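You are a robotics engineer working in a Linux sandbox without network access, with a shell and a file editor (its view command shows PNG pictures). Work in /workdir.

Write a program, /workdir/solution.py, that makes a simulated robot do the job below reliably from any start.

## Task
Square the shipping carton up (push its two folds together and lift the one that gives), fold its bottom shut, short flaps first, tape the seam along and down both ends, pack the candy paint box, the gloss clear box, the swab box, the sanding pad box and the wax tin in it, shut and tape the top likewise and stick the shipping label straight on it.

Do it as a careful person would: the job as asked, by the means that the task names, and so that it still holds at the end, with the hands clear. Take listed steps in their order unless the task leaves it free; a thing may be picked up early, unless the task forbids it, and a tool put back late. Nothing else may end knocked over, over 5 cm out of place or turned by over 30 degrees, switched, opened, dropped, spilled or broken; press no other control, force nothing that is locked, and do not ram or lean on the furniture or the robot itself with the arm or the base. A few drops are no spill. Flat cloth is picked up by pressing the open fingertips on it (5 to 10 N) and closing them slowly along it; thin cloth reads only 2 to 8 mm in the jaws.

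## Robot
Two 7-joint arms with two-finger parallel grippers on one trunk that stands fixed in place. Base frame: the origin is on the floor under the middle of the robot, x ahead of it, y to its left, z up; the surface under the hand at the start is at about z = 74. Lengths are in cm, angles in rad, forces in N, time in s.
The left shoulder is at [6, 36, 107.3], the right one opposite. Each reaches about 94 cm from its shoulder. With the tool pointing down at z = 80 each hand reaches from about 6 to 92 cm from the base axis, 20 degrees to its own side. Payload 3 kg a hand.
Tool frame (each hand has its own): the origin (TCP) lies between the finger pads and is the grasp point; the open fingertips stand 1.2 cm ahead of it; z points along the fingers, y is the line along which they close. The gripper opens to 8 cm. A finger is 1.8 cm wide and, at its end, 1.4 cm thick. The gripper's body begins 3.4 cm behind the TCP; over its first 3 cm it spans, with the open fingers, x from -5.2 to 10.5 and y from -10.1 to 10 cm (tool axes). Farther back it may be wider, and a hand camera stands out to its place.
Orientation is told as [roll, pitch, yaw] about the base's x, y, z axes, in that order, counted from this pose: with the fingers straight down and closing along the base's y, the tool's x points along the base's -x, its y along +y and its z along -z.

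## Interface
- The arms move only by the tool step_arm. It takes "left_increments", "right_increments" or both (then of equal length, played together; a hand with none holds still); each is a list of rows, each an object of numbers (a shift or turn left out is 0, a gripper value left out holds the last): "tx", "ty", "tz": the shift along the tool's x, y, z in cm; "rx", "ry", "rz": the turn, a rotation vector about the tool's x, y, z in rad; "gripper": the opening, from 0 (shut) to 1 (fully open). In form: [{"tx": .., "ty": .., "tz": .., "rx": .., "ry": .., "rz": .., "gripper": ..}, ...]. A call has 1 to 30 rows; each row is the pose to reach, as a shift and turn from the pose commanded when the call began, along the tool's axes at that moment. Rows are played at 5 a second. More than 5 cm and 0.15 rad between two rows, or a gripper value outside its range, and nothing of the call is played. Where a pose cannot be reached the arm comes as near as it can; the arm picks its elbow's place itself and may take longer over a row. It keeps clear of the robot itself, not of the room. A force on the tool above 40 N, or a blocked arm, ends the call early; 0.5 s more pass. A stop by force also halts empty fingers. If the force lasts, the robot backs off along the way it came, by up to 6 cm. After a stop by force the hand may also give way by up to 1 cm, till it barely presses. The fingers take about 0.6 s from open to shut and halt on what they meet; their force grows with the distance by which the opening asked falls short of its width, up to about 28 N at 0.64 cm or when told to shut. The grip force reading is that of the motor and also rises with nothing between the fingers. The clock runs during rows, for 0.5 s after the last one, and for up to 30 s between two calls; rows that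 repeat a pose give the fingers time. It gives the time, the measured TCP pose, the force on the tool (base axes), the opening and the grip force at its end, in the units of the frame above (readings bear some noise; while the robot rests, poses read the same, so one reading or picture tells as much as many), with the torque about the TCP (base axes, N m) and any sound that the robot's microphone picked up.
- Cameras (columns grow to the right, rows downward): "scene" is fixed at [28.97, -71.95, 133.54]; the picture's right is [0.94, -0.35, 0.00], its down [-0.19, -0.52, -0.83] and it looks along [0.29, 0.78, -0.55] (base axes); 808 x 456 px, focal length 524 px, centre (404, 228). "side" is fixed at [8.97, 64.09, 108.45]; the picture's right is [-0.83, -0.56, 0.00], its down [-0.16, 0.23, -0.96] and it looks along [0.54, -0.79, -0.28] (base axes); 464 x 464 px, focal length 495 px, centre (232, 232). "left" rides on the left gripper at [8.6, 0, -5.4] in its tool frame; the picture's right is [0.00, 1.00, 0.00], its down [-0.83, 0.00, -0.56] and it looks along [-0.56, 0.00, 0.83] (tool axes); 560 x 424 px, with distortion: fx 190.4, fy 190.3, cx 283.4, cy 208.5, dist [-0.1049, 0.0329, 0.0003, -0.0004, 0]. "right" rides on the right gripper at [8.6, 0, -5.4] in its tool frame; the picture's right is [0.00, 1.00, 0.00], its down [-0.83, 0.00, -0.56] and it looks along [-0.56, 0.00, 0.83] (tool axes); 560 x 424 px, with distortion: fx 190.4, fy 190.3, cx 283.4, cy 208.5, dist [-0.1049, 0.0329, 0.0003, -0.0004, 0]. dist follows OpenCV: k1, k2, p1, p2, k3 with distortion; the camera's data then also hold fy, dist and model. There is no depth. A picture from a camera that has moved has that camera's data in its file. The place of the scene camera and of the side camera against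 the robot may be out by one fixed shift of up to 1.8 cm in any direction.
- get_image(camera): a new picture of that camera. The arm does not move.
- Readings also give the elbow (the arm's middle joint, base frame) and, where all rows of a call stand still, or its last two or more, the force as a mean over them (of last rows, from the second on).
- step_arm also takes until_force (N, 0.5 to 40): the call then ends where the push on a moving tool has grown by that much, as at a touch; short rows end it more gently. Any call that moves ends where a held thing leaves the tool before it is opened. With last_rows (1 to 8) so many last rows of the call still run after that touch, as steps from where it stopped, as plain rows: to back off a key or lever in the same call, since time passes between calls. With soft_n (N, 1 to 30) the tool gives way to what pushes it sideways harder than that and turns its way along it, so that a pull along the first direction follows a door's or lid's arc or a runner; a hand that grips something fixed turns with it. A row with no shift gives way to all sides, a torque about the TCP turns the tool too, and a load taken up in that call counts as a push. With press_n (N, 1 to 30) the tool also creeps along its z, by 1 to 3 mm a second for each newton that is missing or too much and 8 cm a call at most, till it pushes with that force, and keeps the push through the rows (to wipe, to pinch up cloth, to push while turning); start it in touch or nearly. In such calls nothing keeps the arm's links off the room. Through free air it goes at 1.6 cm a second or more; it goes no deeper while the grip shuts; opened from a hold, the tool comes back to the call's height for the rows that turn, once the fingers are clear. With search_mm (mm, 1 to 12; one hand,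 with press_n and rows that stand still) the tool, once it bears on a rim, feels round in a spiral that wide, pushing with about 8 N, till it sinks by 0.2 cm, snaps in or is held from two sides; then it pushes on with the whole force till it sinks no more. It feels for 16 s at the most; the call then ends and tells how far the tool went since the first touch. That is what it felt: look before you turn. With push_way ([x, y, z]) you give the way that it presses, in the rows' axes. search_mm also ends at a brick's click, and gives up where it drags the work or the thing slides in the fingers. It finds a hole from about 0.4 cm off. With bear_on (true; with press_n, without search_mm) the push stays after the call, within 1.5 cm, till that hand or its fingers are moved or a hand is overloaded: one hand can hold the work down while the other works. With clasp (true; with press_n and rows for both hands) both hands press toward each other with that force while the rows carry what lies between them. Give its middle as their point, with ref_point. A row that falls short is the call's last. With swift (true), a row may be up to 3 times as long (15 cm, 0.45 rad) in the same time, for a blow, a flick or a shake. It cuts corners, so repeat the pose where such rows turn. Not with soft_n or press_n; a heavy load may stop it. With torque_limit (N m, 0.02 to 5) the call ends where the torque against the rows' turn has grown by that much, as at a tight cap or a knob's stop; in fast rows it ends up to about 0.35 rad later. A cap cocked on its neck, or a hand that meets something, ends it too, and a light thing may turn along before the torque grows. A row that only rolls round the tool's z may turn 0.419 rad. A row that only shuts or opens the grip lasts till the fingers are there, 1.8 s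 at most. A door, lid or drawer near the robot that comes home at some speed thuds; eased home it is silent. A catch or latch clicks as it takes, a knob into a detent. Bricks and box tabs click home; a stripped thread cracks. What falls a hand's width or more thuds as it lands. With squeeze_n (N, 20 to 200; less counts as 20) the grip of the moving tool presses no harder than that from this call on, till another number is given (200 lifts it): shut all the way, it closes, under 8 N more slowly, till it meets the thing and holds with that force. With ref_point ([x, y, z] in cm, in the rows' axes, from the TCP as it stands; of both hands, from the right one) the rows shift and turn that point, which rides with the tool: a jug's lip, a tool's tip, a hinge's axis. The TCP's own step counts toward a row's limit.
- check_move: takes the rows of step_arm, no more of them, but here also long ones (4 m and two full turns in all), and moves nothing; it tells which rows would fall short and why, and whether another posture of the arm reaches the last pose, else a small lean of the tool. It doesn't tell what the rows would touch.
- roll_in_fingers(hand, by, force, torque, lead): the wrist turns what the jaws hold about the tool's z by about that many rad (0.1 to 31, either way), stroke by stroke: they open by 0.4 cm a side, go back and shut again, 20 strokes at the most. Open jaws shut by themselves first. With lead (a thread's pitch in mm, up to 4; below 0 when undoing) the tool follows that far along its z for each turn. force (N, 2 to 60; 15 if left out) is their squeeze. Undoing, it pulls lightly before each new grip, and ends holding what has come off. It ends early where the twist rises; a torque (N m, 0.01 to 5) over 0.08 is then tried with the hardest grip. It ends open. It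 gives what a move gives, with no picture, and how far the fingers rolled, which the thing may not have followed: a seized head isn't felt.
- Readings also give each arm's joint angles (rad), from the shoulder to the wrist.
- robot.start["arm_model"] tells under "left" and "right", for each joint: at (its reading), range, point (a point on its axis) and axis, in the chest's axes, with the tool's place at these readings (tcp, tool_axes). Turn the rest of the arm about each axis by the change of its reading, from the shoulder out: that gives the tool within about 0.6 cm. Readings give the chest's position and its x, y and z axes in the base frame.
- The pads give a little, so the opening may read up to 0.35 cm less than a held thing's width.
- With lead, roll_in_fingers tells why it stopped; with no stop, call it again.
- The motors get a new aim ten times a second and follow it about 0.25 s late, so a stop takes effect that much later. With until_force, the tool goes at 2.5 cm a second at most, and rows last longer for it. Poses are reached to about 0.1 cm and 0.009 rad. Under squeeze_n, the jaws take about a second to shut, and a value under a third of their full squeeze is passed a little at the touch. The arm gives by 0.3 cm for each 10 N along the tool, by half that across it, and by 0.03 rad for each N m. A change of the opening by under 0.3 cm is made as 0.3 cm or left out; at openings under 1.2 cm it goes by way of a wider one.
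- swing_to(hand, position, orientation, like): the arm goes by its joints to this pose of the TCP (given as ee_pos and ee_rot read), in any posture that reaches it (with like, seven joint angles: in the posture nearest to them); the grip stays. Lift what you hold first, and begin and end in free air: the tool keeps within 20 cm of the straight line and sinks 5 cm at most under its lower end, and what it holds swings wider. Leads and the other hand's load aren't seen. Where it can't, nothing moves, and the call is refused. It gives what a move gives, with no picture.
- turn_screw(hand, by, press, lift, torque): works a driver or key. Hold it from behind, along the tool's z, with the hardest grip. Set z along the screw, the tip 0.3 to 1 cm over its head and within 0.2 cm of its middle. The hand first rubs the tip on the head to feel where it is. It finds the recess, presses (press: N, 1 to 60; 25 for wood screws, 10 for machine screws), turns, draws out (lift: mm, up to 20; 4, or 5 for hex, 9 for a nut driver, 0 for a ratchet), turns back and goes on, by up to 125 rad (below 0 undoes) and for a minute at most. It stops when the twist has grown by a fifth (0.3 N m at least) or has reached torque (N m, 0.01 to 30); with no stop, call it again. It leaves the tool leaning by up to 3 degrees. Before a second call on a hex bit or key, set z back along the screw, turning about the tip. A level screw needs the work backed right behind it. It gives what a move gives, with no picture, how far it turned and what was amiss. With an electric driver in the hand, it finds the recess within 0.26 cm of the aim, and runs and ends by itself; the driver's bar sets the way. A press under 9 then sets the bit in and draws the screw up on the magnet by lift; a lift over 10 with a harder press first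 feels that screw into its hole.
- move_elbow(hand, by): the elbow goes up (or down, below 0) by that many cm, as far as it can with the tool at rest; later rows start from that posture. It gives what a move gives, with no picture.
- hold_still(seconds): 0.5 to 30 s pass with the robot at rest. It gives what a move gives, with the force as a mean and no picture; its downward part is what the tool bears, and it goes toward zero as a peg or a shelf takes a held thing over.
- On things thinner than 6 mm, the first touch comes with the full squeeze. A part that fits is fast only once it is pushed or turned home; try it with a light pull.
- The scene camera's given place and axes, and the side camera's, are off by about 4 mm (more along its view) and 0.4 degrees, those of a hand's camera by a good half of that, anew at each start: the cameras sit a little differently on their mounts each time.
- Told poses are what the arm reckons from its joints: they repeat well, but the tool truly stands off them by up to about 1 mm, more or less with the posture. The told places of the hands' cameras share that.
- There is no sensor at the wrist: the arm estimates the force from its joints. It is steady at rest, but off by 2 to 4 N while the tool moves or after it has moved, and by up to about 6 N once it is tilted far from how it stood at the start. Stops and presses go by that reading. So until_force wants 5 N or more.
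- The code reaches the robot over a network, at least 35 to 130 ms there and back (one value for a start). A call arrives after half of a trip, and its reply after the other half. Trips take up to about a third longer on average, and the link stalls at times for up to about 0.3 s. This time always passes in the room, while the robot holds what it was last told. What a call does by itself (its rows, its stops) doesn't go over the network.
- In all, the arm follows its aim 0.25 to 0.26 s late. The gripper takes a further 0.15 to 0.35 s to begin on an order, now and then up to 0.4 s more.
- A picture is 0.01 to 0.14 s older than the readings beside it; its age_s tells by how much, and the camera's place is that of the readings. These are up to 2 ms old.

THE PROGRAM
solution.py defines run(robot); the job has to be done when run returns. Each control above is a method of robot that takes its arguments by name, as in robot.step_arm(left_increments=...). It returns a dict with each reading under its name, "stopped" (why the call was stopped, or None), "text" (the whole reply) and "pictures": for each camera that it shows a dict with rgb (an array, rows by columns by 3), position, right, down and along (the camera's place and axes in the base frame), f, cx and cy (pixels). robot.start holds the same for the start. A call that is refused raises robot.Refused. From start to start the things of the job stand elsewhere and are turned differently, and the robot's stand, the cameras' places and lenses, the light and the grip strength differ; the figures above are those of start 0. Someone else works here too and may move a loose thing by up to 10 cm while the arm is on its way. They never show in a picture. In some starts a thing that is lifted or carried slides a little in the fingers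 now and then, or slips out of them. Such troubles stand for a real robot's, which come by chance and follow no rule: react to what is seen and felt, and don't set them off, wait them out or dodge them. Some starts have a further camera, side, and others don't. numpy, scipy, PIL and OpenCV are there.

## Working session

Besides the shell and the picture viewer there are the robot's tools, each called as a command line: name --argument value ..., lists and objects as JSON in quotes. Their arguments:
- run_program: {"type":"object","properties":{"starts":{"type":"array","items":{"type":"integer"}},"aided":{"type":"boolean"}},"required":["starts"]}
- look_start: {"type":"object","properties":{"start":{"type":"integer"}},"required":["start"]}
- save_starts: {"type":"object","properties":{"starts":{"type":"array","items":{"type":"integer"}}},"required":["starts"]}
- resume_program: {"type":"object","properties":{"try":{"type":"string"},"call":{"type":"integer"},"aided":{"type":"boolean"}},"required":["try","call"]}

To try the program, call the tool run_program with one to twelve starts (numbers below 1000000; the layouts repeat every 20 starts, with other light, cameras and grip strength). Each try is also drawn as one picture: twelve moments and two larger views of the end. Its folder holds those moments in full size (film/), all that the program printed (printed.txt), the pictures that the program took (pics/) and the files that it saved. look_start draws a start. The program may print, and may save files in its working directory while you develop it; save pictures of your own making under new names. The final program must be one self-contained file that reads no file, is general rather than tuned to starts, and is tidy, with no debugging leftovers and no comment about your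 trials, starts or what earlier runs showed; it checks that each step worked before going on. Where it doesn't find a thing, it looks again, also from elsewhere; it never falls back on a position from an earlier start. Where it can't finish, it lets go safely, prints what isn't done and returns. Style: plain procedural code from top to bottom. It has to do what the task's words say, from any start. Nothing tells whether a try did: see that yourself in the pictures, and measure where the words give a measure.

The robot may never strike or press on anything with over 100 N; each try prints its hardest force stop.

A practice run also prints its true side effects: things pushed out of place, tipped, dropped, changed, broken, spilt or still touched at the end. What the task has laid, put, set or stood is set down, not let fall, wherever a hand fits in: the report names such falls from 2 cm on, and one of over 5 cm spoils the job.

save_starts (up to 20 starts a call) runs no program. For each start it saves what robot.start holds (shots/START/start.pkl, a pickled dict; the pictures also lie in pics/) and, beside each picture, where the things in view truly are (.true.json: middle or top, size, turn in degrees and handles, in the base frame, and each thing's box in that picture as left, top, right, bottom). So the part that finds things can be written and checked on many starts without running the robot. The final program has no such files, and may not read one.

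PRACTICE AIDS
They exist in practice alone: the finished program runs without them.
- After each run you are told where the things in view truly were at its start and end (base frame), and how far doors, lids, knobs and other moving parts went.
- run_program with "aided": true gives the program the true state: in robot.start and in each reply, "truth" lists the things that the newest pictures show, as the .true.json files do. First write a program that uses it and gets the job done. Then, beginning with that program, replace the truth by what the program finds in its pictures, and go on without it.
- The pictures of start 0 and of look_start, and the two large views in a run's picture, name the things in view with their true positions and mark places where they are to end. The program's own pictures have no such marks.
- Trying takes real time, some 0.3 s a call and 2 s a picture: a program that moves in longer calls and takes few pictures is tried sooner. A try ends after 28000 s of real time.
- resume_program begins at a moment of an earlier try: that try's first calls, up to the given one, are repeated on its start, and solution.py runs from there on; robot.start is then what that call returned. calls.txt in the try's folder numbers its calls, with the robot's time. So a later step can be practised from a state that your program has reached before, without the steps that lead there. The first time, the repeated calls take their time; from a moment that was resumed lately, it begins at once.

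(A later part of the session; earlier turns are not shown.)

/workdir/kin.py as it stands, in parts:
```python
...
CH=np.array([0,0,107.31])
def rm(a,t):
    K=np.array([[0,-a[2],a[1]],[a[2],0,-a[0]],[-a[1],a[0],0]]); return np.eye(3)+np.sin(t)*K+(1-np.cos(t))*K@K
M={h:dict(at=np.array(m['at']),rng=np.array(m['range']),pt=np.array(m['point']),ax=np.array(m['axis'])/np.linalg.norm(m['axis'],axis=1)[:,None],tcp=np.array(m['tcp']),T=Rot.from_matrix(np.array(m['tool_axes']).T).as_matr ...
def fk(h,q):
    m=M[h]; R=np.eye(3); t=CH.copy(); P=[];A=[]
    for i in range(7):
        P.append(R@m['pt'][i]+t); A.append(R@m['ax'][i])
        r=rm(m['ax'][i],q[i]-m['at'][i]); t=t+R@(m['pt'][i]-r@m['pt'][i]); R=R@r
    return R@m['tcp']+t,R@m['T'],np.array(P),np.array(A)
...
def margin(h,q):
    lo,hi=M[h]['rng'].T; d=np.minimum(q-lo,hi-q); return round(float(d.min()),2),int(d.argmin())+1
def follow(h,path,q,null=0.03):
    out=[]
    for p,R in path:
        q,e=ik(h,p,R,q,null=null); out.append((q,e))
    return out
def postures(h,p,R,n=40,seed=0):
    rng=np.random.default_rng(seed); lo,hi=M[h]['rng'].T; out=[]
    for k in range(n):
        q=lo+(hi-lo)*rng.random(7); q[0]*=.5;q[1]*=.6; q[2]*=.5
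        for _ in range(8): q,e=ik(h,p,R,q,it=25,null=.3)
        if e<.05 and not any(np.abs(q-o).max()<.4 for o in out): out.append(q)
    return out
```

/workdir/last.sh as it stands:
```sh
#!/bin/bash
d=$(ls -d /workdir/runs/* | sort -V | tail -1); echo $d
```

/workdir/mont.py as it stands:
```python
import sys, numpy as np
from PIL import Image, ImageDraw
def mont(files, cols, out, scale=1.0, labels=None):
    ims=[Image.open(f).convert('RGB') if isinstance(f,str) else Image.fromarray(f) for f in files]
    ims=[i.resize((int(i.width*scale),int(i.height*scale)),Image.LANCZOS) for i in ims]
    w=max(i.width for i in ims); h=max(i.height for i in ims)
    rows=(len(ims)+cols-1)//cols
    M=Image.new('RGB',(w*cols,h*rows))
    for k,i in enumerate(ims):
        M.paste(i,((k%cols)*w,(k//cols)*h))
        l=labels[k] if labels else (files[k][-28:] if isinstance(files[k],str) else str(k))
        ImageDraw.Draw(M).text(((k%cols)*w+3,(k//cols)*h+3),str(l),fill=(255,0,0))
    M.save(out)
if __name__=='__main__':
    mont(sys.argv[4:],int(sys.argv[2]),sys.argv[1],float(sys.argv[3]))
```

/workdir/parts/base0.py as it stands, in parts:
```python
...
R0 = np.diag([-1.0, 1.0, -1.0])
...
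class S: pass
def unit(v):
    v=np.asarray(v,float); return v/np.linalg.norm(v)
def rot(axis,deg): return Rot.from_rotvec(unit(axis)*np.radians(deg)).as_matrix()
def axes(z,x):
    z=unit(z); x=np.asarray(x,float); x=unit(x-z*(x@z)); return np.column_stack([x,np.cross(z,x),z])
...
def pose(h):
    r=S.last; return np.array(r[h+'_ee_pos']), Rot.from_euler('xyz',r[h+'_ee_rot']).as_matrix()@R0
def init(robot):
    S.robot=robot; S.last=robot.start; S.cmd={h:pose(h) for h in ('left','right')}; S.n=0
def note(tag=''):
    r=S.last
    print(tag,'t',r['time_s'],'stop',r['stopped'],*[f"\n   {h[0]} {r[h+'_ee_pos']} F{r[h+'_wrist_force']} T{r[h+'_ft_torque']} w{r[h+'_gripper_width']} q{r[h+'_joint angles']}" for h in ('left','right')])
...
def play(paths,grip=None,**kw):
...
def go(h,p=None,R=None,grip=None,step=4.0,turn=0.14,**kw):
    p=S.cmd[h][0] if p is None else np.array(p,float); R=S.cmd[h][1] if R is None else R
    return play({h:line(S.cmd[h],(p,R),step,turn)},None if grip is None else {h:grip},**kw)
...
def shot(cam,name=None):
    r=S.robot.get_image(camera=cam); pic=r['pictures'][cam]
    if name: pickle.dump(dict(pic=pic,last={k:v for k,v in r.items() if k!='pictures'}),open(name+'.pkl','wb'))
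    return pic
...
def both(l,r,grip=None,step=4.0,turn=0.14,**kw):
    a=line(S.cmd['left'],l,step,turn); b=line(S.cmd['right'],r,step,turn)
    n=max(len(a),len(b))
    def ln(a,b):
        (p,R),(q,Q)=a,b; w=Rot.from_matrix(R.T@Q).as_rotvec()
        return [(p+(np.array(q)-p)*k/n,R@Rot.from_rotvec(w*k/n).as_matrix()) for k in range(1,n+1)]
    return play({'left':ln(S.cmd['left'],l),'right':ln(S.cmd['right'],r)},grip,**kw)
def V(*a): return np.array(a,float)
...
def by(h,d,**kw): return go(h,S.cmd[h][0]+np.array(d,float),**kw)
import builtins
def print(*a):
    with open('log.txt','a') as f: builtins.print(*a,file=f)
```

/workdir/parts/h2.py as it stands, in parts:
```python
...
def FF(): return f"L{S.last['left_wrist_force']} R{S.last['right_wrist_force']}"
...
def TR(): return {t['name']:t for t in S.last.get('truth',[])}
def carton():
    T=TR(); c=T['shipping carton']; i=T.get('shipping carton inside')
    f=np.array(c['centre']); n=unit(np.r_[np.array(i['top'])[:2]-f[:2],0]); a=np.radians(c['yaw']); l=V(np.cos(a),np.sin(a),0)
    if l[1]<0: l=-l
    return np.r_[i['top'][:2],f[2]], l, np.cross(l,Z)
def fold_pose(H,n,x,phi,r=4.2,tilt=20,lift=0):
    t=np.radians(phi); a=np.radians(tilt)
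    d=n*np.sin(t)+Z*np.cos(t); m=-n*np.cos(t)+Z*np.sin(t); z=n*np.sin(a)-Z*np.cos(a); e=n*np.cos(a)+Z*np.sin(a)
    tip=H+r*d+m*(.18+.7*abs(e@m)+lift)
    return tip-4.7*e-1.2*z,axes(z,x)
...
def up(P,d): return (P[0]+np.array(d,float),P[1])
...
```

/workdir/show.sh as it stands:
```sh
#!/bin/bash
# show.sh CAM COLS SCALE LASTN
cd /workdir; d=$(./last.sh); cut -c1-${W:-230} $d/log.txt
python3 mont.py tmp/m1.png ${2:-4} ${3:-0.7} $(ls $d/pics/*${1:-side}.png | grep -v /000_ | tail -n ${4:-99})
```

View /workdir/tmp/m1.png

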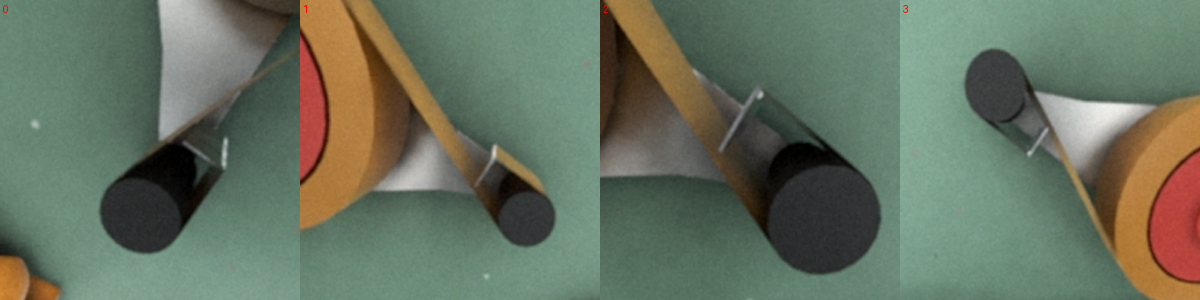

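```bash
cd /workdir; cat >> parts/h2.py <<'EOF'
UG,BETA=4.6,12
GRIP=axes(V(np.sin(np.radians(BETA)),0,-np.cos(np.radians(BETA))),X)
ROLLER=V(23.4,-3.45,0)
def gun_pose(P,t,a):
    a=np.radians(a); u=t*np.sin(a)-Z*np.cos(a); v=-t*np.cos(a)-Z*np.sin(a); G=np.column_stack([u,v,np.cross(u,v)])
    return P+G@(V(UG,0,0)-ROLLER),G@GRIP
EOF
cat > tmp/k.py <<'EOF'
import numpy as np
from kin import *
exec(open('parts/base0.py').read().replace('def print(','def _print('))
exec(open('parts/h2.py').read())
np.set_printoptions(precision=2,suppress=True,linewidth=200)
for top in (92.9,84.5):
  for cx in (47,):
    C=V(cx,-15,top); t=Y
    keys=[(-15,-5,45),(-13.5,0,45),(-11,1.2,10),(0,1.2,-15),(11,1.2,-25),(13.5,0,-60),(13.5,-5,-70),(13.5,-5,-30)]
    p,R=gun_pose(C+t*keys[0][0]+Z*keys[0][1],t,keys[0][2])
    for q in postures('right',p,R,n=12):
        print(top,cx,'start',q,margin('right',q))
        path=[]
        for a,b in zip(keys,keys[1:]):
            for k in np.linspace(0,1,7)[1:]:
                s,z,an=np.array(a)*(1-k)+np.array(b)*k; path.append(gun_pose(C+t*s+Z*z,t,an))
        F=follow('right',path,q)
        print('   worst',max(e for q,e in F),min(margin('right',q) for q,e in F),'end',F[-7][0],fk('right',F[-7][0])[2][[3,5]].round().tolist())
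EOF
./py tmp/k.py
```

```text
92.9 47 start [ 0.31 -0.41 -0.81  2.92  2.42  0.84 -2.25] (0.12, 4)
   worst 19.2811810034098 (0.0, 5) end [-1.29 -1.55  1.88  1.14  2.86 -0.58 -2.52] [[5.0, -3.0, 106.0], [27.0, 28.0, 97.0]]
84.5 47 start [ 1.49  1.39 -1.07  2.97 -2.84  1.6  -1.04] (0.02, 5)
   worst 26.89854250999218 (0.0, 2) end [ 1.84  1.73 -1.59  1.03 -2.86 -0.58 -2.64] [[6.0, -4.0, 103.0], [26.0, 30.0, 99.0]]
84.5 47 start [-1.66 -1.37  2.06  2.97 -2.86  1.61 -1.06] (0.01, 5)
   worst 26.89217881930355 (0.0, 2) end [-1.3  -1.73  1.55  1.03 -2.86 -0.58 -2.64] [[6.0, -4.0, 103.0], [26.0, 30.0, 99.0]]
84.5 47 start [-0.94  0.06  0.44  2.91  2.47  1.27 -2.25] (0.13, 4)
   worst 23.167021750929912 (0.0, 5) end [-1.36 -1.69  1.94  0.98  2.86 -0.58 -2.41] [[7.0, -4.0, 101.0], [26.0, 28.0, 87.0]]
84.5 47 start [ 1.1  -0.62 -1.79  2.84  2.34  0.87 -2.66] (0.2, 4)
   worst 23.167021750929848 (0.0, 5) end [-1.36 -1.69  1.94  0.98  2.86 -0.58 -2.41] [[7.0, -4.0, 101.0], [26.0, 28.0, 87.0]]
```

```bash
cd /workdir; cat >> kin.py <<'EOF'

def _s1(a,u,v):
    u=u-a*(a@u); v=v-a*(a@v); return np.arctan2(a@np.cross(u,v),u@v)
def _s2(a,b,u,v):
    """rot(a,t1) rot(b,t2) u = v"""
    d=a@b; al=(d*(b@u)-a@v)/(d*d-1); be=(d*(a@v)-b@u)/(d*d-1); c=np.cross(a,b)
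    g=(u@u-al*al-be*be-2*al*be*d)/(c@c)
    if g<0: return []
    return [(_s1(a,z,v),_s1(b,u,z)) for z in (al*a+be*b+s*np.sqrt(g)*c for s in (1,-1))]
def aik(h,p,R,q7):
    m=M[h]; ax=m['ax']; pt=m['pt']; S_=pt[0]; W=pt[5]; lo,hi=m['rng'].T
    RG=R@m['T'].T; tG=p-CH-RG@m['tcp']
    r7=rm(ax[6],q7-m['at'][6]); t7=pt[6]-r7@pt[6]
    RG2=RG@r7.T; tG2=tG-RG2@t7
    d=np.linalg.norm(RG2@W+tG2-S_)
    a=ax[3]; u=W-pt[3]; v=S_-pt[3]; up=u-a*(a@u); vp=v-a*(a@v); d2=d*d-(a@(u-v))**2
    c=(up@up+vp@vp-d2)/(2*np.linalg.norm(up)*np.linalg.norm(vp)); out=[]
    if abs(c)>1: return out
    for t4 in (_s1(a,up,vp)+s*np.arccos(c) for s in (1,-1)):
        t4=(t4+m['at'][3]+np.pi/2)%(2*np.pi)-np.pi/2-m['at'][3]
        if not lo[3]<t4+m['at'][3]<hi[3]: continue
        r4=rm(a,t4); s4=r4.T@(S_-pt[3])+pt[3]; sg=RG2.T@(S_-tG2)
        for t5,t6 in _s2(ax[4],ax[5],sg-W,s4-W):
            R3=RG2@(r4@rm(ax[4],t5)@rm(ax[5],t6)).T
            for t1,t2 in _s2(ax[0],ax[1],ax[2],R3@ax[2]):
                r=(rm(ax[0],t1)@rm(ax[1],t2)).T@R3; e=np.cross(ax[2],[.3,.9,.1]); t3=_s1(ax[2],e,r@e)
                q=np.array([t1,t2,t3,t4,t5,t6,0])+m['at']; q[6]=q7
                q=(q-(lo+hi)/2+np.pi)%(2*np.pi)-np.pi+(lo+hi)/2
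                if np.all(q>lo)&np.all(q<hi): out.append(q)
    return out
def manifold(h,p,R,dq=.1):
    return np.array([q for q7 in np.arange(-3.6,2.06,dq) for q in aik(h,p,R,q7)]).reshape(-1,7)
def score(h,Q):
    lo,hi=M[h]['rng'].T
    return np.minimum(Q-lo,hi-Q).min(1)
def best_path(h,path,dq=.12,jump=.75,ok=None):
    prev=None; back=[]; Ms=[]
    for i,(p,R) in enumerate(path):
        Q=manifold(h,p,R,dq)
        if ok is not None and len(Q): Q=Q[[ok(q) for q in Q]]
        if not len(Q): return -1-i,None
        s=score(h,Q); Ms.append(Q)
        if prev is None: val=s; cost=np.zeros(len(Q))
        else:
            D=np.abs(Q[:,None]-prev[None]).max(2); V_=np.where(D<jump,val[None],-9); C_=cost[None]+D**2
            j=(V_-1e-3*C_).argmax(1); k=np.arange(len(Q)); val=np.minimum(s,V_[k,j]); cost=C_[k,j]; back.append(j)
            if val.max()<-1: return -1-i,None
        prev=Q
    j=(val-1e-3*cost).argmax(); best=val[j]; out=[Ms[-1][j]]
    for B,Q in zip(back[::-1],Ms[-2::-1]): j=B[j]; out.append(Q[j])
    return best,np.array(out[::-1])
EOF
cat > tmp/k.py <<'EOF'
import numpy as np, time
from kin import *
exec(open('parts/base0.py').read().replace('def print(','def _print('))
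exec(open('parts/h2.py').read())
np.set_printoptions(precision=2,suppress=True,linewidth=200)
p,R=V(50,-20,90),R0; q=manifold('right',p,R,.5); print(len(q),[np.linalg.norm(fk('right',a)[0]-p).round(2) for a in q[:4]])
def ok(q):
    P=fk('right',q)[2]
    return P[3][2]>95 and P[3][1]<-15 or P[3][0]>22 and P[3][2]>95
for sx in (1,-1):
  GRIP=axes(V(np.sin(np.radians(12)),0,-np.cos(np.radians(12))),X*sx)
  for psi in (0,45,70,90,110,135,180,225,270,315):
    t=V(np.cos(np.radians(psi)),np.sin(np.radians(psi)),0); C=V(48,-15,84.5)
    keys=[(-13.5,-5,40),(-13.5,0,35),(-11,1.2,10),(0,1.2,-10),(11,1.2,-25),(13.5,0,-45),(13.5,-5,-55)]
    path=[]
    for a,b in zip(keys,keys[1:]):
        for k in np.linspace(0,1,4)[1:]:
            s,z,an=np.array(a)*(1-k)+np.array(b)*k; path.append(gun_pose(C+t*s+Z*z,t,an))
    s,Q=best_path('right',path,ok=ok)
    print(sx,psi,round(s,2),*([] if Q is None else [Q[0],Q[-1]]))
EOF
time ./py tmp/k.py
```

```text
5 [np.float64(0.0), np.float64(0.0), np.float64(0.0), np.float64(0.0)]
1 0 -10
1 45 -4
1 70 -1
1 90 -5
1 110 0.0 [-1.85  1.71  1.23  2.29 -2.78  0.01  1.56] [-0.16  1.3   1.31  2.49 -2.84  2.03  1.08]
1 135 -11
1 180 -12
1 225 -1
1 270 -1
1 315 -12
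-1 0 -15
-1 45 -4
-1 70 -1
-1 90 -5
-1 110 0.0 [-1.85  1.71  1.24  2.29 -2.8   0.01 -1.56] [-0.16  1.28  1.31  2.48 -2.81  2.02 -2.04]
-1 135 -11
-1 180 -12
-1 225 -1
-1 270 -1
-1 315 -14
real	0m6.656s
user	0m6.648s
sys	0m0.053s
```

```bash
cd /workdir; cat > tmp/k.py <<'EOF'
import numpy as np, time
from kin import *
exec(open('parts/base0.py').read().replace('def print(','def _print('))
exec(open('parts/h2.py').read())
np.set_printoptions(precision=2,suppress=True,linewidth=200)
def ok(q):
    P=fk('right',q)[2]
    return P[3][2]>95 and P[3][1]<-15 or P[3][0]>22 and P[3][2]>95
keys=[(-13.5,-5,35),(-13.5,0,30),(-11,1.2,10),(0,1.2,-10),(11,1.2,-25),(13.5,0,-40),(13.5,-5,-45)]
psis=(0,45,70,90,110,135,180,225,270,315); print(psis)
for beta,UG in ((0,4.6),(15,4.6),(30,0),(45,-3),(60,-4),(90,-4)):
 for sx in (1,-1):
  GRIP=axes(V(np.sin(np.radians(beta)),0,-np.cos(np.radians(beta))),V(np.cos(np.radians(beta)),0,np.sin(np.radians(beta)))*sx); row=[]
  for psi in psis:
   r=[]
   for top in (93,84.5):
    t=V(np.cos(np.radians(psi)),np.sin(np.radians(psi)),0); C=V(50,-15,top)
    path=[]
    for a,b in zip(keys,keys[1:]):
        for k in np.linspace(0,1,4)[1:]:
            s,z,an=np.array(a)*(1-k)+np.array(b)*k; path.append(gun_pose(C+t*s+Z*z,t,an))
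    s,Q=best_path('right',path,dq=.15,ok=ok); r.append(s)
   row.append(min(r))
  print(beta,sx,np.array(row))
EOF
time ./py tmp/k.py
```

```text
(0, 45, 70, 90, 110, 135, 180, 225, 270, 315)
0 1 [-16  -1  -1  -5  -8 -12 -13  -1  -1 -11]
0 -1 [-16  -1  -1  -5  -8 -12 -13  -1  -1 -14]
15 1 [-10.    -5.    -1.    -5.     0.1    0.07 -13.    -1.    -1.   -12.  ]
15 -1 [-14.    -4.    -1.    -5.     0.1    0.03 -13.    -1.    -1.   -13.  ]
30 1 [-10.    -4.    -1.     0.27   0.4    0.37 -13.    -1.    -1.   -12.  ]
30 -1 [-13.    -4.    -1.     0.3    0.43   0.28 -13.    -1.    -1.   -12.  ]
45 1 [-10.    -1.    -8.   -18.     0.42   0.33  -1.    -1.    -1.   -12.  ]
45 -1 [-12.    -1.    -8.     0.26   0.42   0.2   -1.    -1.    -1.   -13.  ]
60 1 [-10.    -1.   -15.     0.39   0.57   0.49  -1.    -1.    -1.   -13.  ]
60 -1 [-12.    -1.   -15.     0.38   0.47   0.2   -1.    -1.    -1.   -14.  ]
90 1 [-11.   -12.   -13.   -15.     0.91   0.67  -1.    -1.    -1.   -15.  ]
90 -1 [-12.   -12.   -13.   -15.     0.49   0.05  -1.    -1.    -1.   -15.  ]
real	1m0.387s
user	0m59.490s
sys	0m0.082s
```

```bash
cd /workdir; cat > tmp/k.py <<'EOF'
import numpy as np, time
from kin import *
exec(open('parts/base0.py').read().replace('def print(','def _print('))
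exec(open('parts/h2.py').read())
np.set_printoptions(precision=2,suppress=True,linewidth=200)
import json
for n in range(14):
    d=json.load(open(f'shots/{n}/pics/000_scene.true.json'))['things']; g=[t for t in d if 'gun' in t['name']]
    for c in ('right','side'):
        try: g+=[t for t in json.load(open(f'shots/{n}/pics/000_{c}.true.json'))['things'] if 'gun' in t['name']]
        except: pass
    if g: print(n,g[0]['handles'],g[0]['yaw'],end='; ')
print()
for beta,UG in ((0,4.6),(15,4.6),(30,-2),(45,-3),(55,-3.4)):
 for sx in (1,-1):
  GRIP=axes(V(np.sin(np.radians(beta)),0,-np.cos(np.radians(beta))),V(np.cos(np.radians(beta)),0,np.sin(np.radians(beta)))*sx)
  G=rot(Z,5); p=V(41.4,-48.5,77.2)+G@V(UG,0,0); Q=manifold('right',p,G@GRIP,.05)
  if len(Q): s=score('right',Q); q=Q[s.argmax()]; print(beta,sx,s.max().round(2),q,fk('right',q)[2][[3,5]].round().tolist())
  else: print(beta,sx,'none')
EOF
time ./py tmp/k.py
```

```text
1 [[41.1, -45.9, 76.9]] -1.0; 4 [[39.8, -47.5, 76.9]] 6.0; 7 [[41.3, -48.9, 76.9]] -2.0; 8 [[41.1, -48.6, 76.9]] 11.0; 9 [[41.3, -47.1, 76.9]] 4.0; 10 [[41.5, -46.7, 76.9]] -6.0; 12 [[40.9, -48.0, 76.9]] 4.0; 
0 1 0.54 [ 1.53 -0.85 -2.05  2.5  -1.4   0.74 -2.6 ] [[12.0, -63.0, 125.0], [39.0, -53.0, 98.0]]
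0 -1 0.54 [ 1.5  -0.9  -2.02  2.5  -1.43  0.79  0.55] [[11.0, -64.0, 124.0], [39.0, -53.0, 98.0]]
15 1 0.56 [-0.94  0.49  0.35  2.48 -1.78 -0.02 -2.1 ] [[21.0, -52.0, 132.0], [37.0, -57.0, 96.0]]
15 -1 0.55 [-0.28  0.41  0.17  2.48  1.77 -0.01 -2.  ] [[26.0, -40.0, 133.0], [43.0, -40.0, 98.0]]
30 1 0.37 [ 1.17 -0.92 -2.16  2.67 -2.49  0.35 -2.  ] [[1.0, -64.0, 123.0], [27.0, -58.0, 93.0]]
30 -1 0.37 [-0.34  0.28 -0.01  2.67  2.49  0.35 -2.9 ] [[22.0, -42.0, 135.0], [36.0, -47.0, 99.0]]
45 1 0.28 [ 1.77 -0.39 -2.4   2.76  2.57  0.56 -0.25] [[15.0, -52.0, 134.0], [30.0, -52.0, 98.0]]
45 -1 0.27 [ 1.84 -0.37 -2.45  2.77  2.56  0.58 -3.35] [[16.0, -51.0, 134.0], [30.0, -51.0, 98.0]]
55 1 0.3 [ 1.13 -0.88 -2.16  2.73  2.56  0.45 -0.85] [[1.0, -64.0, 124.0], [25.0, -57.0, 94.0]]
55 -1 0.21 [ 1.74 -0.43 -2.48  2.82  2.44  0.8  -3.4 ] [[14.0, -54.0, 133.0], [26.0, -52.0, 96.0]]
real	0m1.728s
user	0m1.634s
sys	0m0.152s
```

```bash
cd /workdir; cat > tmp/k.py <<'EOF'
import numpy as np, time
from kin import *
exec(open('parts/base0.py').read().replace('def print(','def _print('))
exec(open('parts/h2.py').read())
np.set_printoptions(precision=2,suppress=True,linewidth=200)
def ok(q):
    P=fk('right',q)[2]
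    return P[3][2]>95 and P[3][1]<-15 or P[3][0]>22 and P[3][2]>95
keys=[(-13.5,-5,35),(-13.5,0,30),(-11,1.2,10),(0,1.2,-10),(11,1.2,-25),(13.5,0,-40),(13.5,-5,-45)]
for beta,UG in ((45,-3),):
 for sx in (1,-1):
  GRIP=axes(V(np.sin(np.radians(beta)),0,-np.cos(np.radians(beta))),V(np.cos(np.radians(beta)),0,np.sin(np.radians(beta)))*sx); row=[]
  G=rot(Z,5); p=V(41.4,-48.5,77.2)+G@V(UG,0,0); Q=manifold('right',p,G@GRIP,.3); print('pick',sx); print(Q[score('right',Q)>.05])
  for psi in (90,):
   for top in (93,):
    t=V(np.cos(np.radians(psi)),np.sin(np.radians(psi)),0); C=V(46.8,-14.4,top)
    path=[]
    for a,b in zip(keys,keys[1:]):
        for k in np.linspace(0,1,4)[1:]:
            s,z,an=np.array(a)*(1-k)+np.array(b)*k; path.append(gun_pose(C+t*s+Z*z,t,an))
    s,Q=best_path('right',path,dq=.15,ok=ok); print(psi,top,s)
    if Q is not None: print(Q[::3])
EOF
time ./py tmp/k.py
```

```text
pick 1
[[ 0.61 -1.53 -2.33  2.75 -2.6   0.52 -2.7 ]
 [-2.54  1.53  0.81  2.75 -2.6   0.52 -2.7 ]
 [ 0.76 -1.38 -2.27  2.71 -2.71  0.42 -2.4 ]
 [-2.38  1.38  0.87  2.71 -2.71  0.42 -2.4 ]
 [ 1.43 -0.6  -2.19  2.72  2.7   0.43 -0.6 ]
 [-1.71  0.6   0.95  2.72  2.7   0.43 -0.6 ]
 [ 1.7  -0.42 -2.35  2.75  2.59  0.54 -0.3 ]
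 [-1.44  0.42  0.79  2.75  2.59  0.54 -0.3 ]
 [-0.74  0.27  0.22  2.8   2.52  0.69 -0.  ]
 [-2.78 -0.36  2.4   2.84  2.51  0.88  0.3 ]
 [ 0.36  0.36 -0.74  2.84  2.51  0.88  0.3 ]
 [-2.27 -0.65  2.08  2.88  2.56  1.09  0.6 ]
 [ 0.87  0.65 -1.07  2.88  2.56  1.09  0.6 ]
 [-2.01 -0.98  2.04  2.92  2.68  1.28  0.9 ]
 [ 1.13  0.98 -1.1   2.92  2.68  1.28  0.9 ]]
90 93 0.2618658525494766
[[-0.53 -0.63  0.12  2.78  1.3   0.79 -1.05]
 [-0.4  -0.81  0.18  2.77  1.06  0.67 -0.75]
 [-0.13 -0.88  0.38  2.75  0.37  0.47 -0.  ]
 [ 0.5  -0.43  0.25  2.35 -0.77  0.88  1.05]
 [ 2.35  0.21 -1.38  1.89 -0.76  1.19  1.05]
 [ 1.42  0.36 -0.33  1.63 -0.9   1.43  1.05]]
pick -1
[[ 1.94 -0.34 -2.53  2.77  2.55  0.6  -3.3 ]
 [-1.2   0.34  0.61  2.77  2.55  0.6  -3.3 ]
 [-0.17  0.27 -0.29  2.82  2.51  0.77 -3.  ]
 [-2.48 -0.48  2.19  2.86  2.53  0.98 -2.7 ]
 [ 0.66  0.48 -0.96  2.86  2.53  0.98 -2.7 ]
 [-2.14 -0.8   2.04  2.9   2.61  1.18 -2.4 ]
 [ 1.    0.8  -1.1   2.9   2.61  1.18 -2.4 ]
 [-1.92 -1.13  2.07  2.94  2.76  1.35 -2.1 ]
 [ 1.23  1.13 -1.07  2.94  2.76  1.35 -2.1 ]
 [ 0.52 -1.61 -2.37  2.77 -2.56  0.58  0.3 ]
 [-2.62  1.61  0.77  2.77 -2.56  0.58  0.3 ]
 [ 0.69 -1.45 -2.3   2.73 -2.66  0.46  0.6 ]
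 [-2.45  1.45  0.85  2.73 -2.66  0.46  0.6 ]
 [ 0.82 -1.31 -2.25  2.7  -2.78  0.38  0.9 ]
 [-2.32  1.31  0.9   2.7  -2.78  0.38  0.9 ]]
90 93 0.24143226801779782
[[ 0.75 -1.43 -1.29  2.8  -1.13  0.6  -2.55]
 [ 0.68 -1.18 -0.92  2.79 -0.88  0.54 -2.55]
 [ 0.35 -0.83 -0.12  2.74 -0.47  0.49 -2.55]
 [-0.12 -0.62  0.76  2.39 -0.32  0.71 -2.4 ]
 [-0.03  0.13  1.15  1.86 -1.05  1.41 -1.95]
 [ 0.35  0.56  1.05  1.59 -1.38  1.82 -1.95]]
real	0m1.504s
user	0m1.572s
sys	0m0.055s
```

```bash
cd /workdir; cat > tmp/k.py <<'EOF'
import numpy as np, time
from kin import *
exec(open('parts/base0.py').read().replace('def print(','def _print('))
exec(open('parts/h2.py').read())
np.set_printoptions(precision=2,suppress=True,linewidth=200)
def ok(q):
    P=fk('right',q)[2]
    return P[3][2]>95 and P[3][1]<-15 or P[3][0]>22 and P[3][2]>95
keys=[(-10,-5,45),(-10,0,30),(-8,1.2,10),(0,1.2,-10),(8,1.2,-15),(10,0,-25),(10,-5,-30)]
for beta,UG in ((12,4.6),):
 for sx in (1,-1):
  GRIP=axes(V(np.sin(np.radians(beta)),0,-np.cos(np.radians(beta))),V(np.cos(np.radians(beta)),0,np.sin(np.radians(beta)))*sx); row=[]
  G=rot(Z,5); p=V(41.4,-48.5,77.2)+G@V(UG,0,0); Q=manifold('right',p,G@GRIP,.3); print('pick',sx); print(Q[(score('right',Q)>.05)&(abs(Q[:,0])<1.5)&(abs(Q[:,2])<1.5)])
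  for psi in (180,):
   for top in (93,):
    t=V(np.cos(np.radians(psi)),np.sin(np.radians(psi)),0); C=V(46.8,-19,top)
    path=[]
    for a,b in zip(keys,keys[1:]):
        for k in np.linspace(0,1,4)[1:]:
            s,z,an=np.array(a)*(1-k)+np.array(b)*k; path.append(gun_pose(C+t*s+Z*z,t,an))
    s,Q=best_path('right',path,dq=.15,ok=ok); print(psi,top,s)
    if Q is not None: print(Q[::3],Q[-1])
EOF
time ./py tmp/k.py
```

```text
pick 1
[[-0.57  0.39  0.14  2.71 -0.37 -0.14 -3.3 ]
 [-0.56  0.4   0.07  2.67 -0.73 -0.13 -3.  ]
 [-0.62  0.41  0.08  2.61 -1.08 -0.11 -2.7 ]
 [-1.05  0.49  0.47  2.54 -1.48  0.07 -2.4 ]
 [-0.16  0.51 -0.39  2.38 -1.87 -0.32 -1.8 ]
 [-0.31  0.51 -0.21  2.31 -2.18 -0.27 -1.5 ]
 [-0.38  0.51 -0.1   2.25 -2.46 -0.25 -1.2 ]
 [-0.44  0.52  0.02  2.21 -2.74 -0.24 -0.9 ]
 [-0.6   0.54  0.35  2.21  2.73 -0.24 -0.  ]
 [-0.65  0.54  0.46  2.26  2.45 -0.25  0.3 ]
 [-0.73  0.55  0.58  2.31  2.17 -0.27  0.6 ]
 [-0.85  0.58  0.73  2.39  1.86 -0.32  0.9 ]
 [ 0.83  0.63 -0.9   2.54  1.69  0.48  1.5 ]
 [-0.1   0.39  0.    2.54  1.46  0.04  1.5 ]
 [ 1.4   1.67 -1.28  2.61  2.08  1.46  1.8 ]
 [-0.53  0.41  0.39  2.61  1.06 -0.11  1.8 ]]
180 93 -15
pick -1
[[-0.62  0.54  0.4   2.23  2.6  -0.25 -3.  ]
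 [-0.69  0.54  0.52  2.28  2.32 -0.26 -2.7 ]
 [-0.77  0.55  0.64  2.35  2.03 -0.28 -2.4 ]
 [-1.04  0.69  0.92  2.42  1.65 -0.45 -2.1 ]
 [ 1.24  1.2  -1.23  2.58  1.89  1.05 -1.5 ]
 [-0.43  0.4   0.31  2.58  1.25 -0.07 -1.5 ]
 [-0.58  0.4   0.41  2.64  0.9  -0.12 -1.2 ]
 [-0.61  0.39  0.38  2.69  0.54 -0.14 -0.9 ]
 [-0.6   0.38  0.3   2.72  0.18 -0.14 -0.6 ]
 [-0.58  0.38  0.19  2.72 -0.19 -0.14 -0.3 ]
 [-0.56  0.39  0.1   2.69 -0.56 -0.14 -0.  ]
 [-0.58  0.4   0.06  2.64 -0.91 -0.12  0.3 ]
 [-0.72  0.43  0.16  2.57 -1.27 -0.07  0.6 ]
 [ 0.07  0.57 -0.62  2.42 -1.68 -0.42  1.2 ]
 [-0.25  0.51 -0.28  2.34 -2.04 -0.28  1.5 ]
 [-0.35  0.51 -0.15  2.28 -2.33 -0.26  1.8 ]]
180 93 -15
real	0m1.556s
user	0m1.525s
sys	0m0.095s
```

```bash
cd /workdir; cat >> parts/h2.py <<'EOF'
def gun():
    g=TR().get('red tape gun',{}); r=S.last
    return f"gun {g.get('centre')} h {g.get('handles')} yaw {g.get('yaw')} tilt {g.get('tilt')} | tcp {np.round(r['right_ee_pos'],1).tolist()} F{r['right_wrist_force']} T{r['right_ft_torque']} w{r['right_gripper_width']} g{r['right_gripper_force']}"
def gunframe():
    g=TR()['red tape gun']; return np.array(g['handles'][0]),rot(Z,g['yaw'])
EOF
cat > parts/t3.py <<'EOF'
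def run(robot):
    init(robot); shot('side')
    both(up(S.cmd['left'],(5,25,3)),up(S.cmd['right'],(-5,-15,3)))
    go('right',V(46,-48,98),R0); go('left',V(45,15,108),R0); shot('side'); print(gun())
    for ug in (4.6,0,-3):
        H,G=gunframe(); p=H+G@V(ug,0,0)
        go('right',p+Z*8,G@R0,grip=.7); go('right',p,step=2); print(ug,gun())
        play({'right':[S.cmd['right']]*5},{'right':0}); print(' shut',gun())
        by('right',(0,0,8),step=1); print(' up',gun()); S.last=robot.hold_still(seconds=5); print(' later',gun()); shot('side')
        if ug==-3: break
        by('right',(0,0,-8),step=1); play({'right':[S.cmd['right']]*4},{'right':.7}); by('right',(0,0,8)); print(' back',gun())
    for h in (15,22,27,30):
        go('right',V(p[0]+27-np.sqrt(max(0,27.2**2-h*h))*1 if h<27 else p[0]+20,p[1],77+h),step=1.5); print(h,gun())
    shot('side'); shot('right')
EOF
cat parts/base0.py parts/sq.py parts/h2.py parts/t3.py > solution.py
```

```text
(no output)
```

resume_program --try "018_start15" --call 143 --aided true

```text
start 15: the program ran to its end; ended at 339 s after 35 calls; force stops 0; side effects: pk gun is still touched; picture: runs/019_start15/film.png
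truly, at the start (base frame, cm): shipping carton middle [48.1, -6.5, 74.2], turned -90.0 degrees; candy paint box middle [40.6, 25.0, 76.7], turned 0.0 degrees; shipping carton inside top [43.6, -6.5, 82.8], turned -90.0 degrees; gloss clear box middle [56.6, 25.0, 76.7], turned 0.0 degrees; swab box middle [39.1, 15.0, 75.9], turned 0.0 degrees; sanding pad box middle [50.4, 15.0, 76.3], turned 0.0 degrees; wax tin middle [60.8, 15.0, 76.1], turned -90.0 degrees; shipping label middle [69.0, -28.0, 81.5], turned -90.0 degrees; shipping carton back top flap middle [57.5, -23.5, 75.2], turned to 0.0 degrees (shut 90.0, open 0.0); shipping carton right top flap middle [57.1, -27.0, 74.5], turned to -0.0 degrees (shut 90.0, open 0.0); shipping carton back wall middle [48.1, -23.5, 75.2], turned to 178.0 degrees (shut 90.0, open 0.0); shipping carton right wall middle [48.1, -27.0, 74.5], turned to 2.0 degrees (shut 90.0, open 0.0); label feeder middle [71.6, -28.0, 77.7], turned -90.0 degrees; shipping carton back bottom flap middle [38.7, -23.5, 75.2], turned to 0.0 degrees (shut 90.0, open 0.0); red tape gun middle [50.6, -46.0, 76.9], turned 5.0 degrees; shipping carton right bottom flap middle [39.1, -27.0, 74.5], turned to -0.0 degrees (shut 90.0, open 0.0)
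truly, at the end (base frame, cm): shipping carton middle [38.1, -14.3, 87.6], turned -91.0 degrees; candy paint box middle [40.6, 25.0, 76.7], turned 0.0 degrees; shipping carton inside top [46.8, -14.4, 92.1], turned -91.0 degrees; gloss clear box middle [56.6, 25.0, 76.7], turned 0.0 degrees; swab box middle [39.1, 15.0, 75.9], turned 0.0 degrees; sanding pad box middle [50.6, 20.2, 76.3], turned -8.0 degrees; wax tin middle [60.8, 15.0, 76.1], turned -90.0 degrees; shipping label middle [69.0, -28.0, 81.5], turned -90.0 degrees; red tape gun middle [64.8, -47.2, 96.2], turned 3.0 degrees; shipping carton left bottom flap middle [46.9, -6.5, 92.5], turned to 87.3 degrees (shut 90.0, open 0.0); shipping carton left wall middle [46.9, -2.2, 87.6], turned to 89.7 degrees (shut 90.0, open 0.0); shipping carton front bottom flap middle [41.3, -14.3, 95.6], turned to 47.6 degrees (shut 90.0, open 0.0); shipping carton right wall middle [46.7, -26.6, 87.6], turned to 89.7 degrees (shut 90.0, open 0.0); shipping carton back bottom flap middle [52.3, -14.5, 95.6], turned to 47.7 degrees (shut 90.0, open 0.0); shipping carton right bottom flap middle [46.8, -22.3, 92.5], turned to 87.3 degrees (shut 90.0, open 0.0); shipping carton left top flap middle [46.9, -2.2, 78.7], turned to -0.0 degrees (shut 90.0, open 0.0)
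truly, parts that move: shipping carton back top flap turns from 90 (shut) to 0 (open) degrees: 0 at the start, 0 to 1 on the way, 1 at the end; shipping carton right top flap turns from 90 (shut) to 0 (open) degrees: -0 at the start, -0 to -0 on the way, -0 at the end; shipping carton back wall turns from 90 (shut) to 0 (open) degrees: 178 at the start, 90.1 to 178 on the way, 90.3 at the end; shipping carton right wall turns from 90 (shut) to 0 (open) degrees: 2 at the start, 2 to 89.7 on the way, 89.7 at the end; shipping carton back bottom flap turns from 90 (shut) to 0 (open) degrees: 0 at the start, 0 to 82.3 on the way, 47.7 at the end; shipping carton right bottom flap turns from 90 (shut) to 0 (open) degrees: -0 at the start, -0 to 141.7 on the way, 87.3 at the end; shipping carton left bottom flap turns from 90 (shut) to 0 (open) degrees: 76.7 at the start, 76.6 to 141.9 on the way, 87.3 at the end; shipping carton left wall turns from 90 (shut) to 0 (open) degrees: 89.3 at the start, 88.7 to 89.9 on the way, 89.7 at the end
```

```bash
cd /workdir; ./show.sh side 4 0.55 4
```

```text
gun [51.2, -46.5, 76.9] h [[41.9, -48.8, 76.9]] yaw 3.0 tilt 0 | tcp [46.0, -48.0, 98.0] F[0.5, -1.0, -0.9] T[0.22, -0.06, 0.12] w7.99 g0.1
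4.6 gun [51.2, -46.5, 76.9] h [[41.9, -48.8, 76.9]] yaw 3.0 tilt 0 | tcp [46.6, -48.6, 76.8] F[1.8, -2.0, 1.2] T[0.17, 0.09, -0.03] w5.59 g0.0
 shut gun [51.2, -46.6, 76.9] h [[41.9, -48.8, 76.9]] yaw 3.0 tilt 0 | tcp [46.6, -48.6, 76.8] F[1.5, -1.6, 1.2] T[0.22, 0.06, 0.01] w2.19 g27.4
 up gun [51.1, -46.6, 84.9] h [[41.9, -48.9, 84.9]] yaw 3.0 tilt 0 | tcp [46.6, -48.6, 84.8] F[1.4, -2.0, -5.2] T[0.33, 0.31, 0.01] w2.19 g26.9
 later gun [51.1, -46.7, 84.9] h [[41.9, -48.9, 84.9]] yaw 3.0 tilt 0 | tcp [46.6, -48.6, 84.8] F[1.5, -1.9, -5.0] T[0.32, 0.32, 0.02] w2.19 g27.5
 back gun [51.2, -46.6, 76.9] h [[42.0, -48.9, 76.9]] yaw 3.0 tilt 0 | tcp [46.5, -48.6, 84.9] F[1.9, -2.5, -1.2] T[0.23, 0.14, 0.11] w5.59 g0.0
0 gun [51.2, -46.6, 76.9] h [[42.0, -48.9, 76.9]] yaw 3.0 tilt 0 | tcp [42.2, -49.0, 76.9] F[0.4, -2.6, 1.0] T[0.36, -0.07, -0.06] w5.59 g0.0
 shut gun [51.2, -46.7, 76.9] h [[42.0, -49.0, 76.9]] yaw 3.0 tilt 0 | tcp [42.2, -49.0, 76.9] F[0.3, -2.1, 1.1] T[0.36, -0.07, 0.08] w2.19 g26.9
 up gun [50.5, -46.8, 81.7] h [[41.9, -49.0, 84.9]] yaw 3.0 tilt 20 | tcp [42.0, -49.0, 84.9] F[1.4, -1.3, -3.7] T[0.14, 0.21, 0.16] w2.19 g27.6
 later gun [50.6, -46.8, 81.7] h [[41.9, -49.0, 84.9]] yaw 3.0 tilt 20 | tcp [42.0, -49.0, 84.9] F[1.7, -1.4, -3.6] T[0.12, 0.2, 0.14] w2.19 g26.9
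 back gun [51.3, -46.8, 76.9] h [[42.1, -49.0, 76.9]] yaw 3.0 tilt 0 | tcp [42.2, -48.9, 84.8] F[0.8, -1.5, -0.5] T[0.15, 0.04, 0.03] w5.59 g0.1
-3 gun [51.3, -46.8, 76.9] h [[42.1, -49.0, 76.9]] yaw 3.0 tilt 0 | tcp [39.2, -49.3, 76.8] F[0.8, -2.9, 1.6] T[0.42, 0.06, 0.16] w5.59 g0.1
 shut gun [51.3, -46.8, 76.9] h [[42.1, -49.1, 76.9]] yaw 4.0 tilt 0 | tcp [39.2, -49.3, 76.8] F[1.3, -2.3, 1.0] T[0.41, 0.11, 0.29] w2.19 g27.2
 up gun [50.7, -46.9, 81.2] h [[41.9, -49.1, 84.0]] yaw 3.0 tilt 18 | tcp [39.2, -49.3, 84.9] F[0.7, -1.3, -4.1] T[-0.01, 0.21, 0.0] w2.19 g26.9
 later gun [50.7, -46.9, 81.2] h [[41.9, -49.1, 84.0]] yaw 3.0 tilt 18 | tcp [39.2, -49.3, 84.9] F[0.4, -1.8, -3.2] T[0.09, 0.14, 0.08] w2.19 g26.6
15 gun [53.3, -47.0, 84.9] h [[45.8, -49.1, 90.3]] yaw 3.0 tilt 36 | tcp [43.4, -49.2, 92.0] F[1.4, -1.0, -4.2] T[-0.05, 0.39, -0.12] w2.19 g26.5
22 gun [56.2, -47.2, 88.3] h [[51.6, -49.1, 96.4]] yaw 3.0 tilt 60 | tcp [50.1, -49.2, 99.0] F[1.2, -1.9, -3.5] T[0.21, 0.33, 0.08] w2.19 g26.9
27 gun [64.9, -47.2, 93.2] h [[60.5, -49.1, 101.3]] yaw 3.0 tilt 61 | tcp [59.1, -49.2, 104.0] F[1.7, -2.0, -4.5] T[0.11, 0.34, 0.1] w2.19 g26.6
30 gun [64.9, -47.2, 96.2] h [[60.4, -49.2, 104.4]] yaw 3.0 tilt 61 | tcp [59.0, -49.2, 107.1] F[2.1, -1.0, -4.1] T[0.06, 0.47, -0.04] w2.19 g27.1
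```

View /workdir/tmp/m1.png

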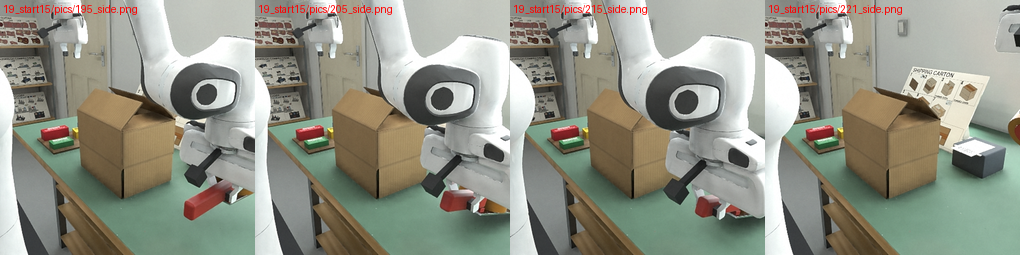

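```bash
cd /workdir; tail -1 runs/019_start15/calls.txt; cat > parts/t3.py <<'EOF'
UG,BETA=-3.04,61
sb,cb=np.sin(np.radians(BETA)),np.cos(np.radians(BETA))
GRIP=axes(V(sb,0,-cb),-V(cb,0,sb))
def ang():
    T=TR(); c=T.get('shipping carton',{}); return f"{c.get('centre')} {c.get('yaw')} "+' '.join(str(T.get('shipping carton '+n+' bottom flap',{}).get('now')) for n in ('front','back'))+' '+FF()
def slip():
    g=TR().get('red tape gun')
    if not g: return '?'
    p,R=pose('right'); G=R@GRIP.T
    return str(np.round(G.T@(np.array(g['centre'])-p)+V(UG,0,0),1).tolist())
def run(robot):
    init(robot); shot('side'); C,l,b=carton(); C[2]=92.95
    RL=axes(-Z*np.cos(.4)-l*np.sin(.4),l); tip=C+l*9.5
    go('left',tip+Z*14-RL[:,2]*1.2,RL,grip=.7)
    for h in (6,3,1,.5,.2):
        go('left',tip+Z*h-RL[:,2]*1.2,step=1); print(h,ang())
    def G(s,z,a): return gun_pose(C+l*s+Z*z,l,a)
    by('right',(0,0,12)); go('right',*G(-20,6,30)); note(); go('right',*G(-16,-5,45)); print(ang(),slip()); note(); shot('side')
    for s in (-14,-13.6,-13.2,-12.8):
        go('right',*G(s,-5,45),step=.4); print(s,ang(),slip())
    shot('side'); shot('right')
    for s,z,a in ((-12.9,-3,45),(-13,-1,45),(-13,0,40),(-12.8,.6,35),(-12.2,1.0,25),(-10,1.1,10),(-7,1.1,0),(-3,1.1,-5)):
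        go('right',*G(s,z,a),step=.6,turn=.06); print(s,z,a,ang(),slip())
        if s in (-13,-10,-3): shot('side')
    shot('right'); shot('scene'); shot('left')
    print([n for n in TR() if 'carton' not in n])
    print(S.last['text'][-600:])
EOF
cat parts/base0.py parts/sq.py parts/h2.py parts/t3.py > solution.py
```

```text
178 339.1 s get_image
```

resume_program --try "019_start15" --call 178 --aided true

```text
start 15: the program crashed; ended at 339 s after 1 calls; force stops 0; side effects: pk gun is still touched; picture: runs/020_start15/film.png
truly, at the start (base frame, cm): shipping carton middle [48.1, -6.5, 74.2], turned -90.0 degrees; candy paint box middle [40.6, 25.0, 76.7], turned 0.0 degrees; shipping carton inside top [43.6, -6.5, 82.8], turned -90.0 degrees; gloss clear box middle [56.6, 25.0, 76.7], turned 0.0 degrees; swab box middle [39.1, 15.0, 75.9], turned 0.0 degrees; sanding pad box middle [50.4, 15.0, 76.3], turned 0.0 degrees; wax tin middle [60.8, 15.0, 76.1], turned -90.0 degrees; shipping label middle [69.0, -28.0, 81.5], turned -90.0 degrees; shipping carton back top flap middle [57.5, -23.5, 75.2], turned to 0.0 degrees (shut 90.0, open 0.0); shipping carton right top flap middle [57.1, -27.0, 74.5], turned to -0.0 degrees (shut 90.0, open 0.0); shipping carton back wall middle [48.1, -23.5, 75.2], turned to 178.0 degrees (shut 90.0, open 0.0); shipping carton right wall middle [48.1, -27.0, 74.5], turned to 2.0 degrees (shut 90.0, open 0.0); label feeder middle [71.6, -28.0, 77.7], turned -90.0 degrees; shipping carton back bottom flap middle [38.7, -23.5, 75.2], turned to 0.0 degrees (shut 90.0, open 0.0); red tape gun middle [50.6, -46.0, 76.9], turned 5.0 degrees; shipping carton right bottom flap middle [39.1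, -27.0, 74.5], turned to -0.0 degrees (shut 90.0, open 0.0)
truly, at the end (base frame, cm): shipping carton middle [38.1, -14.3, 87.6], turned -91.0 degrees; candy paint box middle [40.6, 25.0, 76.7], turned 0.0 degrees; gloss clear box middle [56.6, 25.0, 76.7], turned 0.0 degrees; swab box middle [39.1, 15.0, 75.9], turned 0.0 degrees; sanding pad box middle [50.6, 20.2, 76.3], turned -8.0 degrees; wax tin middle [60.8, 15.0, 76.1], turned -90.0 degrees; shipping label middle [69.0, -28.0, 81.5], turned -90.0 degrees; red tape gun middle [64.8, -47.2, 96.2], turned 3.0 degrees; shipping carton left bottom flap middle [46.9, -6.5, 92.5], turned to 87.3 degrees (shut 90.0, open 0.0); shipping carton left wall middle [46.9, -2.2, 87.6], turned to 89.7 degrees (shut 90.0, open 0.0); shipping carton front bottom flap middle [41.3, -14.3, 95.6], turned to 47.6 degrees (shut 90.0, open 0.0); shipping carton right wall middle [46.7, -26.6, 87.6], turned to 89.7 degrees (shut 90.0, open 0.0); shipping carton back bottom flap middle [52.3, -14.5, 95.6], turned to 47.7 degrees (shut 90.0, open 0.0); shipping carton right bottom flap middle [46.8, -22.3, 92.5], turned to 87.3 degrees (shut 90.0, open 0.0); shipping carton left top flap middle [46.9, -2.2, 78.7], turned to -0.0 degrees (shut 90.0, open 0.0); goods board middle [49.6, 19.5, 74.4], turned -90.0 degrees
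truly, parts that move: shipping carton back top flap turns from 90 (shut) to 0 (open) degrees: 0 at the start, 0 to 1 on the way, 1 at the end; shipping carton right top flap turns from 90 (shut) to 0 (open) degrees: -0 at the start, -0 to -0 on the way, -0 at the end; shipping carton back wall turns from 90 (shut) to 0 (open) degrees: 178 at the start, 90.3 to 178 on the way, 90.3 at the end; shipping carton right wall turns from 90 (shut) to 0 (open) degrees: 2 at the start, 2 to 89.7 on the way, 89.7 at the end; shipping carton back bottom flap turns from 90 (shut) to 0 (open) degrees: 0 at the start, 0 to 47.7 on the way, 47.7 at the end; shipping carton right bottom flap turns from 90 (shut) to 0 (open) degrees: -0 at the start, -0 to 87.3 on the way, 87.3 at the end; shipping carton front bottom flap turns from 90 (shut) to 0 (open) degrees: 47.6 at the start, 47.6 to 47.6 on the way, 47.6 at the end; shipping carton left bottom flap turns from 90 (shut) to 0 (open) degrees: 87.3 at the start, 87.3 to 87.3 on the way, 87.3 at the end
Traceback (most recent call last):
  File "solution.py", line 222, in run
    init(robot); shot('side'); C,l,b=carton(); C[2]=92.95
                                     ~~~~~~^^
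  File "solution.py", line 182, in carton
    f=np.array(c['centre']); n=unit(np.r_[np.array(i['top'])[:2]-f[:2],0]); a=np.radians(c['yaw']); l=V(np.cos(a),np.sin(a),0)
                                                   ~^^^^^^^
TypeError: 'NoneType' object is not subscriptable
```

```bash
cd /workdir; ./show.sh side 5 0.55 5
```

```text
cut: /workdir/runs/020_start15/log.txt: No such file or directory
```

View /workdir/tmp/m1.png

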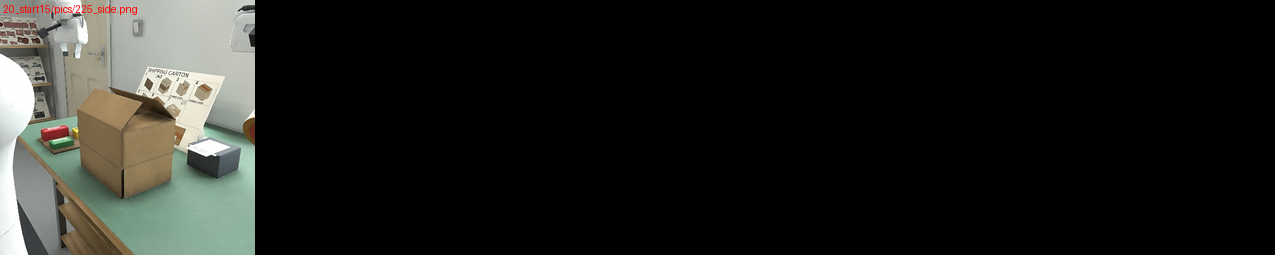

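```bash
cd /workdir; python3 - <<'EOF'
s=open('parts/h2.py').read()
a=s.index('def carton():'); b=s.index('def fold_pose')
s=s[:a]+'''def carton():
    T=TR(); c=T['shipping carton']; f=np.array(c['centre']); a=np.radians(c['yaw']); l=V(np.cos(a),np.sin(a),0)
    if l[1]<0: l=-l
    b=np.cross(l,Z); W={n.split()[2]:np.array(t['centre']) for n,t in T.items() if n.endswith('wall')}
    if 'left' in W and 'right' in W:
        C=(W['left']+W['right'])/2; l=W['left']-W['right']; l[2]=0; l=unit(l)*np.sign(l[1]); return C,l,np.cross(l,Z)
    o=[np.array(t['centre']) for n,t in T.items() if 'carton' in n and 'now' in t]
    return f+b*8.65*np.sign((np.mean(o,0)-f)@b),l,b
'''+s[b:]
open('parts/h2.py','w').write(s)
EOF
cat parts/base0.py parts/sq.py parts/h2.py parts/t3.py > solution.py
```

```text
(no output)
```

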